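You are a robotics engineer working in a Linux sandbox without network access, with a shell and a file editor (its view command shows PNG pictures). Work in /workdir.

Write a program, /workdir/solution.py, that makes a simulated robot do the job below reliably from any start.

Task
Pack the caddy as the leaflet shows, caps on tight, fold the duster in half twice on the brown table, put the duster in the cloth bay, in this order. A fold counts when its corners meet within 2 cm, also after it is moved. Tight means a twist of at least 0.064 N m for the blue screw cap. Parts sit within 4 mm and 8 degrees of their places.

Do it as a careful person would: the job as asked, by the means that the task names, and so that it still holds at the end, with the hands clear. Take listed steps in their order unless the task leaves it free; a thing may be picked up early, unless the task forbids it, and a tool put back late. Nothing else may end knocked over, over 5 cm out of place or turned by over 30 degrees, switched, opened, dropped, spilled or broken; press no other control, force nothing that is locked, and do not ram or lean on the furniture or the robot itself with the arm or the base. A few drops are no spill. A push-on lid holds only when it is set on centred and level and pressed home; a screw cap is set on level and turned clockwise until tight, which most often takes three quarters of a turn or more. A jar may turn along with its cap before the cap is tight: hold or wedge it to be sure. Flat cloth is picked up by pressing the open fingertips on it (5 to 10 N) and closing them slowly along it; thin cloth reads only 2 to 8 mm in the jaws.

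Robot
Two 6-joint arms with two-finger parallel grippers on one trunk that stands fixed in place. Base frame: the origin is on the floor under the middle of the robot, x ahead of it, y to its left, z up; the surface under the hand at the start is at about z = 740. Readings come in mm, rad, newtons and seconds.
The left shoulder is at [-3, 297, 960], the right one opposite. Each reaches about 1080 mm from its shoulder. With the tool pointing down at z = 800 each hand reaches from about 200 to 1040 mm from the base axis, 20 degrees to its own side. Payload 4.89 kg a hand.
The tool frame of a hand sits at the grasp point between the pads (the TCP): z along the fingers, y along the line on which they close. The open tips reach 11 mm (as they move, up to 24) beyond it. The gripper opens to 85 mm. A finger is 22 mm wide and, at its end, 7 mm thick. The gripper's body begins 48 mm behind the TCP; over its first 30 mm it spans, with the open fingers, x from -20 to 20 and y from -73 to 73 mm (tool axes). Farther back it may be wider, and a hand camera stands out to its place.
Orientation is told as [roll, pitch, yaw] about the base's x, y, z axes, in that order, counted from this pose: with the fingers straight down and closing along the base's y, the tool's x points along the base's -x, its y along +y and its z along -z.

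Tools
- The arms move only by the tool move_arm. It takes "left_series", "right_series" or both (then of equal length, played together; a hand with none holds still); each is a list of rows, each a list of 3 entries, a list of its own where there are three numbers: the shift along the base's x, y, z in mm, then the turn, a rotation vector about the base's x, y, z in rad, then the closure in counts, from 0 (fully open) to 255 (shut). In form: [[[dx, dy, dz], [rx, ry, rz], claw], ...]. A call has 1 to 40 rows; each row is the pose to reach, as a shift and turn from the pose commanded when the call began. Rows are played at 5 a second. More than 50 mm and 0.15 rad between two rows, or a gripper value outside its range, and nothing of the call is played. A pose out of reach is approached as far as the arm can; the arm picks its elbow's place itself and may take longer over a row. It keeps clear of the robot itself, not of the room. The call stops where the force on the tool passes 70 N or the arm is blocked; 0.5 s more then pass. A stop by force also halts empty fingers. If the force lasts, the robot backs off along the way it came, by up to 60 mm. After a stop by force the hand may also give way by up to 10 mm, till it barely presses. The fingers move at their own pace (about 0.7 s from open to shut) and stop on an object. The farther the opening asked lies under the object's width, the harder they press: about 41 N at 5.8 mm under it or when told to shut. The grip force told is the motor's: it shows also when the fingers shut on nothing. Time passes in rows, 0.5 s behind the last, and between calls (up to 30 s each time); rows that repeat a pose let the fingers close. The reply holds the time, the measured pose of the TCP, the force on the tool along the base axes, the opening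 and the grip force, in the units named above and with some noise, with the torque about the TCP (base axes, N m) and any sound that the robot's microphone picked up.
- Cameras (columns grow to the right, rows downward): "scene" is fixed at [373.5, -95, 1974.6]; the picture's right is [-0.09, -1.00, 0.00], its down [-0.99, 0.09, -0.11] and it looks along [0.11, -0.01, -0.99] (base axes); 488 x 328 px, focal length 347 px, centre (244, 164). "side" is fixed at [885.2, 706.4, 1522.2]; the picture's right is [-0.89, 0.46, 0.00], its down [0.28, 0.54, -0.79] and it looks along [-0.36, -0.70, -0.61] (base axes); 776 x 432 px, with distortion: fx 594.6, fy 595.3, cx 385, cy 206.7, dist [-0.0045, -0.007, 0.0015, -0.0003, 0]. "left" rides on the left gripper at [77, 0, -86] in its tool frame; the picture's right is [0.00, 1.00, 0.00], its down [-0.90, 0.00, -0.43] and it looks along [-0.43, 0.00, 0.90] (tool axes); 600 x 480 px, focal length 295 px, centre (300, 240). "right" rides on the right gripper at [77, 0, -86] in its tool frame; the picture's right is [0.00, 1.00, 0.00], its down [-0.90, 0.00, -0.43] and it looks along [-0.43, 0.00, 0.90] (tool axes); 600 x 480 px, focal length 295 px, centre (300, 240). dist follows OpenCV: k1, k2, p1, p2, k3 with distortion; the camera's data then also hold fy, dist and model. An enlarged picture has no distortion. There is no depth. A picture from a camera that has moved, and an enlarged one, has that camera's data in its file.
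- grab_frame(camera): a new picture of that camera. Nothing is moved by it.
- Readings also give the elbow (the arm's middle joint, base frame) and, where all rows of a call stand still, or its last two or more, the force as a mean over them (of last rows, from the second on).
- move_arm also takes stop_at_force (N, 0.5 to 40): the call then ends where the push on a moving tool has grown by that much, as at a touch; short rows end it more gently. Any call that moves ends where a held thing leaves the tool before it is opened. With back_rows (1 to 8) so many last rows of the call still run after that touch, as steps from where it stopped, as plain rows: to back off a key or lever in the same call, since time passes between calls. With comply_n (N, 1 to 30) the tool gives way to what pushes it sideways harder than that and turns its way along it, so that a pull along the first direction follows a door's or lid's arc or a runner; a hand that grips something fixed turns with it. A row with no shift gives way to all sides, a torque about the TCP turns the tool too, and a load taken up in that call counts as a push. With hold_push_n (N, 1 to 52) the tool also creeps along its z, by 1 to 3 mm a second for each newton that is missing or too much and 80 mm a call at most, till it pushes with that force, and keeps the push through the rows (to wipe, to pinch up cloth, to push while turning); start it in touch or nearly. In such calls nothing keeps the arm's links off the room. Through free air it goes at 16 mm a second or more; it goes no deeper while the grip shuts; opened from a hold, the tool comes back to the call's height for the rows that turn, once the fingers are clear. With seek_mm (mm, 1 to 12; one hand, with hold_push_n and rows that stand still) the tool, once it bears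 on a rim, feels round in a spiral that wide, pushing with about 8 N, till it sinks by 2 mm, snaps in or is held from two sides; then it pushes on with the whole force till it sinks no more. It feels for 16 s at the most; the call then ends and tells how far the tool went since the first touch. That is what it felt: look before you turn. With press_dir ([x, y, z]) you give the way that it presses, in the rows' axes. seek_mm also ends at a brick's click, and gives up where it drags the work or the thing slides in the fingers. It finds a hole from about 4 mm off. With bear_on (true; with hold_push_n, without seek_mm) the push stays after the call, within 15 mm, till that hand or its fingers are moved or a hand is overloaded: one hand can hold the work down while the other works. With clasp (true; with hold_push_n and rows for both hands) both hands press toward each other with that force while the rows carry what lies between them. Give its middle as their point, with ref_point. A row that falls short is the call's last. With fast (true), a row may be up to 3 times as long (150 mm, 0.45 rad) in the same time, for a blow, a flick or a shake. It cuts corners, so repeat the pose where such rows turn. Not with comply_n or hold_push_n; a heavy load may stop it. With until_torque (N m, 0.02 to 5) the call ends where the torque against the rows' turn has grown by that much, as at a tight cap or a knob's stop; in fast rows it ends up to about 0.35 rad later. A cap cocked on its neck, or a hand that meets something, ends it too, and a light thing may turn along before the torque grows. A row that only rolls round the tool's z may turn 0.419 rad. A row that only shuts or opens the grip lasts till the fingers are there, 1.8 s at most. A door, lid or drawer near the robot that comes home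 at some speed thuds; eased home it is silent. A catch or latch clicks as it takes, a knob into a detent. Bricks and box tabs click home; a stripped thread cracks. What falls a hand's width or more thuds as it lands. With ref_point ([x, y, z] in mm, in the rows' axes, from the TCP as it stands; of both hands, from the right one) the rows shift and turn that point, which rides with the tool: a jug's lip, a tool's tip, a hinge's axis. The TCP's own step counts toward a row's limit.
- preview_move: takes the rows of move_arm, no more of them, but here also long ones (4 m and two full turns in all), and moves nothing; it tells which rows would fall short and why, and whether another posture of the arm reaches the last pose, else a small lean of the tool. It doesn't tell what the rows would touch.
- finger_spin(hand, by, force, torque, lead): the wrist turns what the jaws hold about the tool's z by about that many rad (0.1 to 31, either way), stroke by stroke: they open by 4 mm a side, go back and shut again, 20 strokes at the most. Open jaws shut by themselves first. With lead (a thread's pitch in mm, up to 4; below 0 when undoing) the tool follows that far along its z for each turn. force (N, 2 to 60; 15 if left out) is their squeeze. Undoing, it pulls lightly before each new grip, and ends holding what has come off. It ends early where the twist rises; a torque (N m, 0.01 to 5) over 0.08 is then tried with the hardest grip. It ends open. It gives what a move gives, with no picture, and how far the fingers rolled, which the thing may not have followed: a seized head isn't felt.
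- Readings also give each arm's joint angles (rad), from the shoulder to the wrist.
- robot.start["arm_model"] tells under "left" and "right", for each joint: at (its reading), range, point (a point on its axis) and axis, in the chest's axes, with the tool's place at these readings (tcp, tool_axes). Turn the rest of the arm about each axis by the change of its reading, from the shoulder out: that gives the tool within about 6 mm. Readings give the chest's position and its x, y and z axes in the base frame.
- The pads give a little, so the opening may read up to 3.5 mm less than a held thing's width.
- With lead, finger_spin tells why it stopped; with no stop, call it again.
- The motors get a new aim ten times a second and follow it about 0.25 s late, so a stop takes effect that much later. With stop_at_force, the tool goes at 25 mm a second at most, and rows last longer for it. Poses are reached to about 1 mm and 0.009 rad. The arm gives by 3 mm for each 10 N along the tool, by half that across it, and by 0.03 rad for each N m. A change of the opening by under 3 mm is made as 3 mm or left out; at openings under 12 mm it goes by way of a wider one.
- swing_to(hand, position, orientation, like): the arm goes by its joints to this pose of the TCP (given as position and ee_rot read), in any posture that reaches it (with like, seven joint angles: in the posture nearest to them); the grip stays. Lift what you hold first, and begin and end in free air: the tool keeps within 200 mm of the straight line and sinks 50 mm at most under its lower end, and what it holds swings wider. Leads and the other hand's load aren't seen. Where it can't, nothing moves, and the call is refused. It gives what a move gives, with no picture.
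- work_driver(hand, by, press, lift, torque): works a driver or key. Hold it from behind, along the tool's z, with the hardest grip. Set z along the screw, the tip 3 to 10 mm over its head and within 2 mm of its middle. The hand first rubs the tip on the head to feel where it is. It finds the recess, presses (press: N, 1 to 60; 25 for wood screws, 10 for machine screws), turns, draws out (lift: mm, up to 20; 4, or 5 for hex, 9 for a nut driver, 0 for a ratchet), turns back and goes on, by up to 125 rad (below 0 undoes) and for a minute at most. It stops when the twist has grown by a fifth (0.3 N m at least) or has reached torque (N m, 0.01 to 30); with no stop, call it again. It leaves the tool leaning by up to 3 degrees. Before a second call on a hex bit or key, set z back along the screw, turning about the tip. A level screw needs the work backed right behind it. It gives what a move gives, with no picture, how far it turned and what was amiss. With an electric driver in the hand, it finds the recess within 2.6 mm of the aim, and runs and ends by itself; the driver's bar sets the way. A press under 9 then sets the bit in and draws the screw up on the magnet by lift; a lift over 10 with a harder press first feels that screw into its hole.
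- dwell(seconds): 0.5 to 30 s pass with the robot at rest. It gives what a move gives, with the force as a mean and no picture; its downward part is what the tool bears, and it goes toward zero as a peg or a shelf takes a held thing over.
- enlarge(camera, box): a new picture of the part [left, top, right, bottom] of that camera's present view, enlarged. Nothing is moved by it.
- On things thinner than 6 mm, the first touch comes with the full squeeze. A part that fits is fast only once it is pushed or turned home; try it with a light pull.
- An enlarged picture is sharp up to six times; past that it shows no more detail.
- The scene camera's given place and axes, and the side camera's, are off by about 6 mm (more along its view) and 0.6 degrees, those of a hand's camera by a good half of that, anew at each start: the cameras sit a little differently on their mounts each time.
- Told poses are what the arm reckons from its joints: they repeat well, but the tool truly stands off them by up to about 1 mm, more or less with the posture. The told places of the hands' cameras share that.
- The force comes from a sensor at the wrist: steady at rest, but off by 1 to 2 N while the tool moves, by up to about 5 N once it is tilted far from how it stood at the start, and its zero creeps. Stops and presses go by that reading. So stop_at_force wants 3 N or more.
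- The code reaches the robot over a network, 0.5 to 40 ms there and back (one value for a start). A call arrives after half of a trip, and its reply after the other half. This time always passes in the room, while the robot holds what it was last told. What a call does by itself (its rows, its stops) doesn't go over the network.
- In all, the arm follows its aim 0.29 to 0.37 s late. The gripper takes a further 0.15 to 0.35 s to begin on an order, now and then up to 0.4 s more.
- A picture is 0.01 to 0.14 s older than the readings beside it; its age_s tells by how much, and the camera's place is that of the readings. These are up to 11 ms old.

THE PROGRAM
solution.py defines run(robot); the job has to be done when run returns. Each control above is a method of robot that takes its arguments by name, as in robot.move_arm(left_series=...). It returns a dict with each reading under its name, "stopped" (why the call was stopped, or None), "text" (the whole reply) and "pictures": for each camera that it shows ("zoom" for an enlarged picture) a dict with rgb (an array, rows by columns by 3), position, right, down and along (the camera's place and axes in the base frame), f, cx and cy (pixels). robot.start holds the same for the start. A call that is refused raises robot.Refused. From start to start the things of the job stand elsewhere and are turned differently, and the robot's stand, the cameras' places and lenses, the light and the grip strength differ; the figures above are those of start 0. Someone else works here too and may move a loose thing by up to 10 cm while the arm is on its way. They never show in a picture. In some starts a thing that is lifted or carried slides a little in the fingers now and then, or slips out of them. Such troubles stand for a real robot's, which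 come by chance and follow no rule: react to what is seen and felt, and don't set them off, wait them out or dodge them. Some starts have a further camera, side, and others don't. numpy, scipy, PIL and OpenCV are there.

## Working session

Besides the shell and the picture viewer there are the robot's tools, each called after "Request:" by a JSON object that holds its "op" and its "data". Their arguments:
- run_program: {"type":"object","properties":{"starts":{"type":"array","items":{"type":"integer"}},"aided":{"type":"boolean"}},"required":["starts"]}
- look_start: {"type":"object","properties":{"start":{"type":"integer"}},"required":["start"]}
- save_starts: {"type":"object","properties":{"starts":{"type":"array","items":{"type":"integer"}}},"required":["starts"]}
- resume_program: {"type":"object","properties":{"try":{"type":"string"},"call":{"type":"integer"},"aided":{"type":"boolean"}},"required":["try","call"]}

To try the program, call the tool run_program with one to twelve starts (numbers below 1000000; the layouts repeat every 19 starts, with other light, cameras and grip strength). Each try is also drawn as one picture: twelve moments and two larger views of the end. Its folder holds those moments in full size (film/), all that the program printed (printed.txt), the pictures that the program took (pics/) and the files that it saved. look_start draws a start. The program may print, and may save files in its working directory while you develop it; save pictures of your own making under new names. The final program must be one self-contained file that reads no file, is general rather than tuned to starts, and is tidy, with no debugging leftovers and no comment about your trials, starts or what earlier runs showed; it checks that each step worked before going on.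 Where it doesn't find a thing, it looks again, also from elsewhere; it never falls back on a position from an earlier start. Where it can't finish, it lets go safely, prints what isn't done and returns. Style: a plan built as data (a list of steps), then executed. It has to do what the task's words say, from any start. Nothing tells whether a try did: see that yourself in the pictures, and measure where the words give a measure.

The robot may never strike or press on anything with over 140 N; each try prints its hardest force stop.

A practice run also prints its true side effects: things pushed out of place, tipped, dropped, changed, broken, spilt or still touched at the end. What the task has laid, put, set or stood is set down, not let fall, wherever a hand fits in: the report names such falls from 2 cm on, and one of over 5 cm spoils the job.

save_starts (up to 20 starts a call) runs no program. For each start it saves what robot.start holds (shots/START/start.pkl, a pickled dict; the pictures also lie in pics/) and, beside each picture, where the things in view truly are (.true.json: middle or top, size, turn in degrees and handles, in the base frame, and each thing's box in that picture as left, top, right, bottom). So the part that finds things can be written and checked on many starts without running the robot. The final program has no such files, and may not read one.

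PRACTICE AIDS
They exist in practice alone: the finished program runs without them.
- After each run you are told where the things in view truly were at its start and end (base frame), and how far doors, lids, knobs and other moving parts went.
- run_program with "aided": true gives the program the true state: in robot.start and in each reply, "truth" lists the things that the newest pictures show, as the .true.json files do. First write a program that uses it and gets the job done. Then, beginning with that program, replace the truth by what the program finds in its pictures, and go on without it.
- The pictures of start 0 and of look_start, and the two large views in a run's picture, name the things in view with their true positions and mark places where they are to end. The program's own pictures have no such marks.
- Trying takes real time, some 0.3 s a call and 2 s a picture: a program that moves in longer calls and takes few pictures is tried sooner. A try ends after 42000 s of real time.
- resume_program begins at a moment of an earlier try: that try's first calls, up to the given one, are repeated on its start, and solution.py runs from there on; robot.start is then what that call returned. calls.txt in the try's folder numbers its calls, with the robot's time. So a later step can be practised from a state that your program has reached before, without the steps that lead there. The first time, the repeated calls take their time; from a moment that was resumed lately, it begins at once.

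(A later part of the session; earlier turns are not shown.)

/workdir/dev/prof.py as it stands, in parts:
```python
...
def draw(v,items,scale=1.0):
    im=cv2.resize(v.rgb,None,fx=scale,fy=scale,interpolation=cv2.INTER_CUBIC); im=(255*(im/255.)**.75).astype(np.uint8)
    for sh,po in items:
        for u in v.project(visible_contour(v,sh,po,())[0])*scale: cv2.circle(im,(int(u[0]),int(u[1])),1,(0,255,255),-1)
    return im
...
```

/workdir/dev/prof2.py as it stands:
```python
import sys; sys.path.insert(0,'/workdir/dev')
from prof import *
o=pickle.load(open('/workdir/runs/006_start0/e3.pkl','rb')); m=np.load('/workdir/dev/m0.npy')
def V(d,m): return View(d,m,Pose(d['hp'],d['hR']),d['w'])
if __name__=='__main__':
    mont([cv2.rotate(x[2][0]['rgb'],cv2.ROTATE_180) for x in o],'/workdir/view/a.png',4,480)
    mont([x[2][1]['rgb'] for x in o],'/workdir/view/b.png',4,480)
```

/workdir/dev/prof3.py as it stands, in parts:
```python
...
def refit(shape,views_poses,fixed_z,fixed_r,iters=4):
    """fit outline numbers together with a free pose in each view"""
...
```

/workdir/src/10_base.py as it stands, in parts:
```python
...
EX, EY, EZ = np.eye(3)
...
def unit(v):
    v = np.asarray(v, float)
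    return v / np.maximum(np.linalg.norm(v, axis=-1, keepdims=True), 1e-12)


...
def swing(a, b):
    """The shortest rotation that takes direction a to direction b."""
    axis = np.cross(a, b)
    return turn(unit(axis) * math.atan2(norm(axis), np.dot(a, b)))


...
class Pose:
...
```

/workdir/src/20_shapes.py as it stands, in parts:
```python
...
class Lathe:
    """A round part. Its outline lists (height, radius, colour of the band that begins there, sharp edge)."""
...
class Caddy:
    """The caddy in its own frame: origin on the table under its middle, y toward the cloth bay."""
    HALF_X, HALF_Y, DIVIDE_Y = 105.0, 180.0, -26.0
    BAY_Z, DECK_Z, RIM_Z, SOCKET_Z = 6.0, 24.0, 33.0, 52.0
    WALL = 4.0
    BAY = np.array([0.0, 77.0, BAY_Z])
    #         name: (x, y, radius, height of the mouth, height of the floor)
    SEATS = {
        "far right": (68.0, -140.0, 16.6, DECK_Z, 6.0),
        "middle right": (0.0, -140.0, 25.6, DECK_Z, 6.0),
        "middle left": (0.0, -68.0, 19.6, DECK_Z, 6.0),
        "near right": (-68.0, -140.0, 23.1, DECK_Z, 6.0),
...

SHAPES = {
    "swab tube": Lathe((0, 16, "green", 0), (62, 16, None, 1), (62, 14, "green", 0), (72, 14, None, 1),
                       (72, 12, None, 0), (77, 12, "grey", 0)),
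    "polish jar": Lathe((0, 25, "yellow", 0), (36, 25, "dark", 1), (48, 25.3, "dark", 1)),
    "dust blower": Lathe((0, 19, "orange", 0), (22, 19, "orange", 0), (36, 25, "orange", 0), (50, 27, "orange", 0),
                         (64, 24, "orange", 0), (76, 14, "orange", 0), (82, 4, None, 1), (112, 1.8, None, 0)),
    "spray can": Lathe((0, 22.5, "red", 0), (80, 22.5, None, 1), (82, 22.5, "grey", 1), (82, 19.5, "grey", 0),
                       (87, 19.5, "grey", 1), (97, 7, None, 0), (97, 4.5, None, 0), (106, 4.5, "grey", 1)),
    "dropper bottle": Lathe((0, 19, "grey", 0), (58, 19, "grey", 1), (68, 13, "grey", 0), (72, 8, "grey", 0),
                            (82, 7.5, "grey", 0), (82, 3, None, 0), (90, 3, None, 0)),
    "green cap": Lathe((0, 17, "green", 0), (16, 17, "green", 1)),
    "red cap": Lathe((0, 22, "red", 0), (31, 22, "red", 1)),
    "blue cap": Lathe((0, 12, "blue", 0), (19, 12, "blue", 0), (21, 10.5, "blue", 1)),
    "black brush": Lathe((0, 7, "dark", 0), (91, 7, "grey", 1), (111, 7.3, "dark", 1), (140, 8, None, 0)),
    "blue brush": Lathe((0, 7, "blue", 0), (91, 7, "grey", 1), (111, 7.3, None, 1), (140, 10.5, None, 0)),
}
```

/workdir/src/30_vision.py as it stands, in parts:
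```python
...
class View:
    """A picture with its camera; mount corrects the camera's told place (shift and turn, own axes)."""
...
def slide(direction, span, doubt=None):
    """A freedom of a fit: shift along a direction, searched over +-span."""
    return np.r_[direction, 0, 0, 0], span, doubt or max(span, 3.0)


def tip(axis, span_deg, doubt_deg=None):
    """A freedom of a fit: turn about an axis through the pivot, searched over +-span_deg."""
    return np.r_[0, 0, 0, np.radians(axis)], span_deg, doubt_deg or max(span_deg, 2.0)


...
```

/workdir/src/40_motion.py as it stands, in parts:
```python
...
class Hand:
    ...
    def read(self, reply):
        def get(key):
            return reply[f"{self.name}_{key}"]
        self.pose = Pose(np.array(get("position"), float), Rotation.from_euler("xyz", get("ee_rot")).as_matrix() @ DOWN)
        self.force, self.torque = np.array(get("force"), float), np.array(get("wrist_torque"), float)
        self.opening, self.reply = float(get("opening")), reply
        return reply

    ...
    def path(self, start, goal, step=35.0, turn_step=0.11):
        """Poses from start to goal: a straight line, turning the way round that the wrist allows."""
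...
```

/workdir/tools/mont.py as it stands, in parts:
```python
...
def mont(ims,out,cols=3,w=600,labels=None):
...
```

View /workdir/view/a.png

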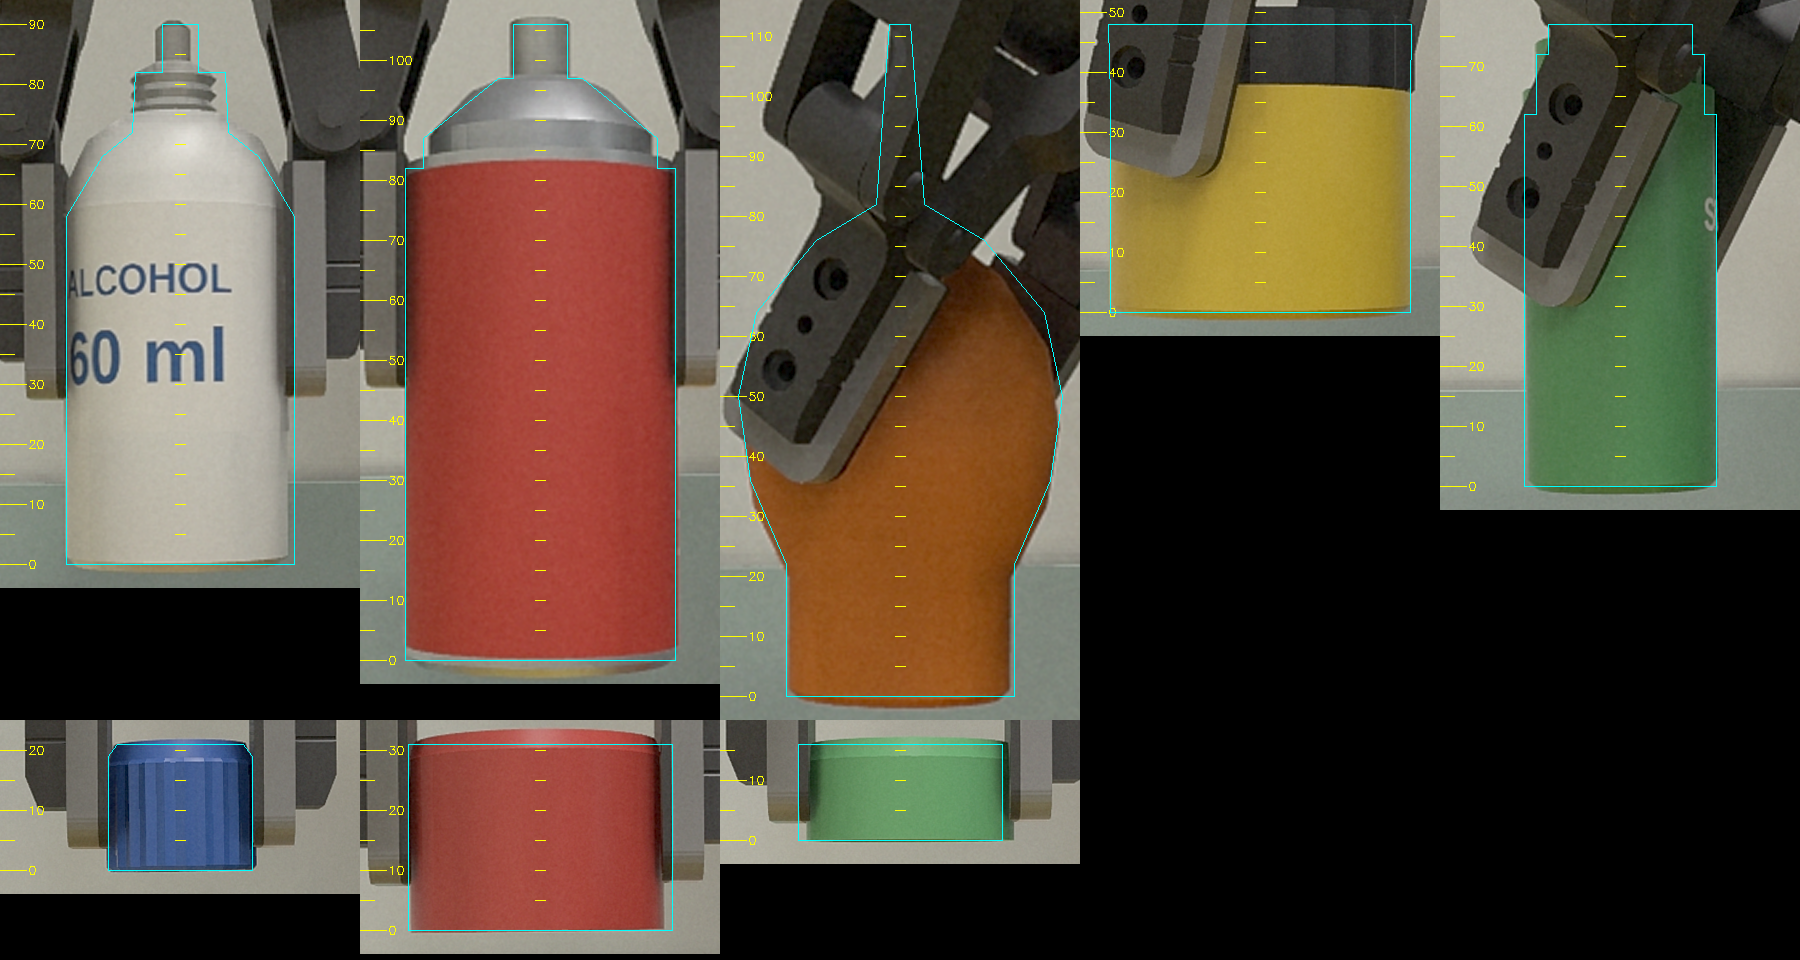

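```bash
cd /workdir; python3 - <<'E'
s=open('src/20_shapes.py').read()
s=s[:s.index('SHAPES = {')]+'''SHAPES = {
    "swab tube": Lathe((0, 15, "green", 0), (1, 16, "green", 0), (66, 16, None, 1), (66, 14, "green", 0), (74, 14, None, 1),
                       (74, 12, None, 0), (77, 12, "grey", 0)),
    "polish jar": Lathe((0, 24, "yellow", 0), (1, 25, "yellow", 0), (36, 25.1, "dark", 1), (48, 25.3, "dark", 1)),
    "dust blower": Lathe((0, 18, "orange", 0), (1, 19, "orange", 0), (20, 19, "orange", 0), (33, 25, "orange", 0), (46, 27, "orange", 0),
                         (58, 25, "orange", 0), (70, 17, "orange", 0), (78, 6, None, 0), (78, 4, None, 1), (112, 1.8, None, 0)),
    "spray can": Lathe((0, 21.5, "red", 0), (2, 22.5, "red", 0), (82, 22.5, None, 1), (84, 22, "grey", 0), (84, 19.6, "grey", 0),
                       (88.5, 19.3, "grey", 1), (94, 13.5, "grey", 0), (97, 4.5, None, 0), (106, 4.5, "grey", 1)),
    "dropper bottle": Lathe((0, 18, "grey", 0), (1, 19, "grey", 0), (60, 19, "grey", 1), (66, 17.7, "grey", 0), (71, 13.5, "grey", 0), (75, 7, "grey", 0),
                            (82, 7, "grey", 0), (84, 3, None, 0), (89.5, 2.7, None, 0)),
    "green cap": Lathe((0, 17, "green", 0), (14, 17, "green", 0), (16, 16, "green", 1)),
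    "red cap": Lathe((0, 22, "red", 0), (29, 22, "red", 0), (31, 20.5, "red", 1)),
    "blue cap": Lathe((0, 12.2, "blue", 0), (18, 12.2, "blue", 0), (21, 11, "blue", 1)),
    "black brush": Lathe((0, 6, "dark", 0), (1.5, 7, "dark", 0), (91, 7, "grey", 1), (111, 7.3, "dark", 1), (140, 8, None, 0)),
    "blue brush": Lathe((0, 6, "blue", 0), (1.5, 7, "blue", 0), (91, 7, "grey", 1), (111, 7.3, None, 1), (140, 10.5, None, 0)),
}

'''
s=s.replace('6.0, 24.0, 33.0, 52.0','6.0, 24.0, 34.0, 52.0')
open('src/20_shapes.py','w').write(s)
E
cat > dev/prof4.py <<'E'
import sys; sys.path.insert(0,'/workdir/dev')
from prof3 import *
o2=pickle.load(open('/workdir/runs/005_start0/e2.pkl','rb')); V2=[View(x[1],m,Pose(x[2],x[3]),85) for x in o2[:15]]
D={n:(f,a,b) for n,f,(a,b) in o}
free=[slide(EX,3),slide(EY,3),slide(EZ,2),tip(EX,0,2),tip(EY,0,2)]; tab=[slide(EX,3),slide(EY,3),slide(EZ,0,2)]
ims=[]
for n,c,idx,hand in (('dropper bottle',(524,-175),(6,7,14),0),('spray can',(521,-246),(7,),1),('dust blower',(549,-386),(8,),0),('polish jar',(549,-484),(9,10),1),('swab tube',(526,-564),(10,),1),('red cap',(433,-266),(12,),0),('blue cap',(465,-153),(13,),1),('green cap',(587,-145),(),1)):
    sh=SHAPES[n]; f,a,b=D[n]; vp=[(V2[i],Pose(np.array([*c,738.])),tab) for i in idx]
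    if hand: vp+=[(V(b,m),Pose(f-EZ*2),free)]
    if n=='spray can': vp+=[(V(a,np.zeros(6)),Pose(f+[-1.6,-.6,1.8]),free)]
    big=int(np.argmax(sh.r>=np.round(sh.r[2],3)))
    po=refit(sh,vp,[1,len(sh.z)-2],[2 if n not in('red cap','green cap','blue cap') else 1])
    print(n,np.c_[sh.z,sh.r][1:-1].round(1).tolist(),[(p.p-x[1].p).round(1).tolist() for p,x in zip(po,vp)])
    ims+=[draw(v[0],[(sh,p)]) for v,p in list(zip(vp,po))[-2:]]
for n,c in (('blue brush',(442,-434)),('black brush',(478,-435))):
    ax=np.array([math.sin(math.radians(-2)),-1,0]);ax=unit(ax); sh=SHAPES[n]
    vp=[(V2[11],Pose(np.array([*c,757.])-70*ax,swing(EZ,ax)),[slide(EX,4),slide(EY,4),tip(EZ,2)])]
    po=refit(sh,vp,[1],[]); print(n,np.c_[sh.z,sh.r][1:-1].round(1).tolist(),po[0].p+70*po[0].axis); ims.append(draw(V2[11],[(sh,po[0])]))
mont(ims,'/workdir/view/a.png',4,480)
E
python3 dev/prof4.py
```

```text
dropper bottle [[0.0, 18.0], [0.9, 19.0], [58.9, 19.2], [63.1, 18.9], [70.7, 15.0], [75.9, 7.4], [81.2, 7.3], [85.8, 3.0], [89.5, 3.0]] [[-2.2, -1.5, 0.5], [-2.3, -1.5, 0.6], [-0.3, -1.1, 0.4]]
spray can [[0.0, 19.8], [3.4, 22.5], [82.1, 22.4], [82.1, 22.3], [84.0, 21.0], [87.0, 18.5], [93.8, 12.3], [98.1, 4.9], [106.0, 5.1]] [[-2.5, -1.4, 1.9], [0.1, -0.4, 1.3], [-0.3, 1.3, -0.2]]
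dust blower [[0.0, 18.4], [1.5, 19.0], [19.7, 19.0], [32.5, 24.8], [45.3, 26.8], [57.9, 25.1], [70.1, 16.8], [78.7, 6.5], [78.7, 4.6], [112.0, 1.8]] [[-2.0, -0.9, 1.9]]
polish jar [[0.0, 23.3], [1.6, 25.0], [36.7, 25.1], [48.0, 24.7]] [[-1.0, -0.5, 0.9], [-1.0, -0.5, 0.9], [0.5, -1.4, 1.4]]
swab tube [[0.0, 15.6], [0.4, 16.0], [66.0, 15.9], [66.9, 13.7], [74.0, 13.8], [75.0, 12.2], [77.0, 11.8]] [[-0.2, 0.0, 0.8], [1.0, -1.5, 1.7]]
red cap [[0.0, 22.0], [27.4, 22.1], [31.0, 21.1]] [[-0.3, -0.8, 3.1]]
blue cap [[0.0, 12.2], [16.5, 12.4], [21.0, 11.0]] [[-0.3, -1.7, 1.4], [-0.1, -2.4, 0.3]]
green cap [[0.0, 17.0], [14.0, 17.1], [16.0, 16.2]] [[-0.2, -0.3, 2.5]]
blue brush [[0.0, 5.9], [1.9, 7.0], [92.6, 7.0], [114.0, 6.9], [140.0, 10.6]] [ 442.23 -434.77  757.  ]
black brush [[0.0, 5.6], [1.5, 6.9], [92.0, 7.4], [113.9, 6.6], [139.8, 7.5]] [ 478.32 -435.95  757.  ]
```

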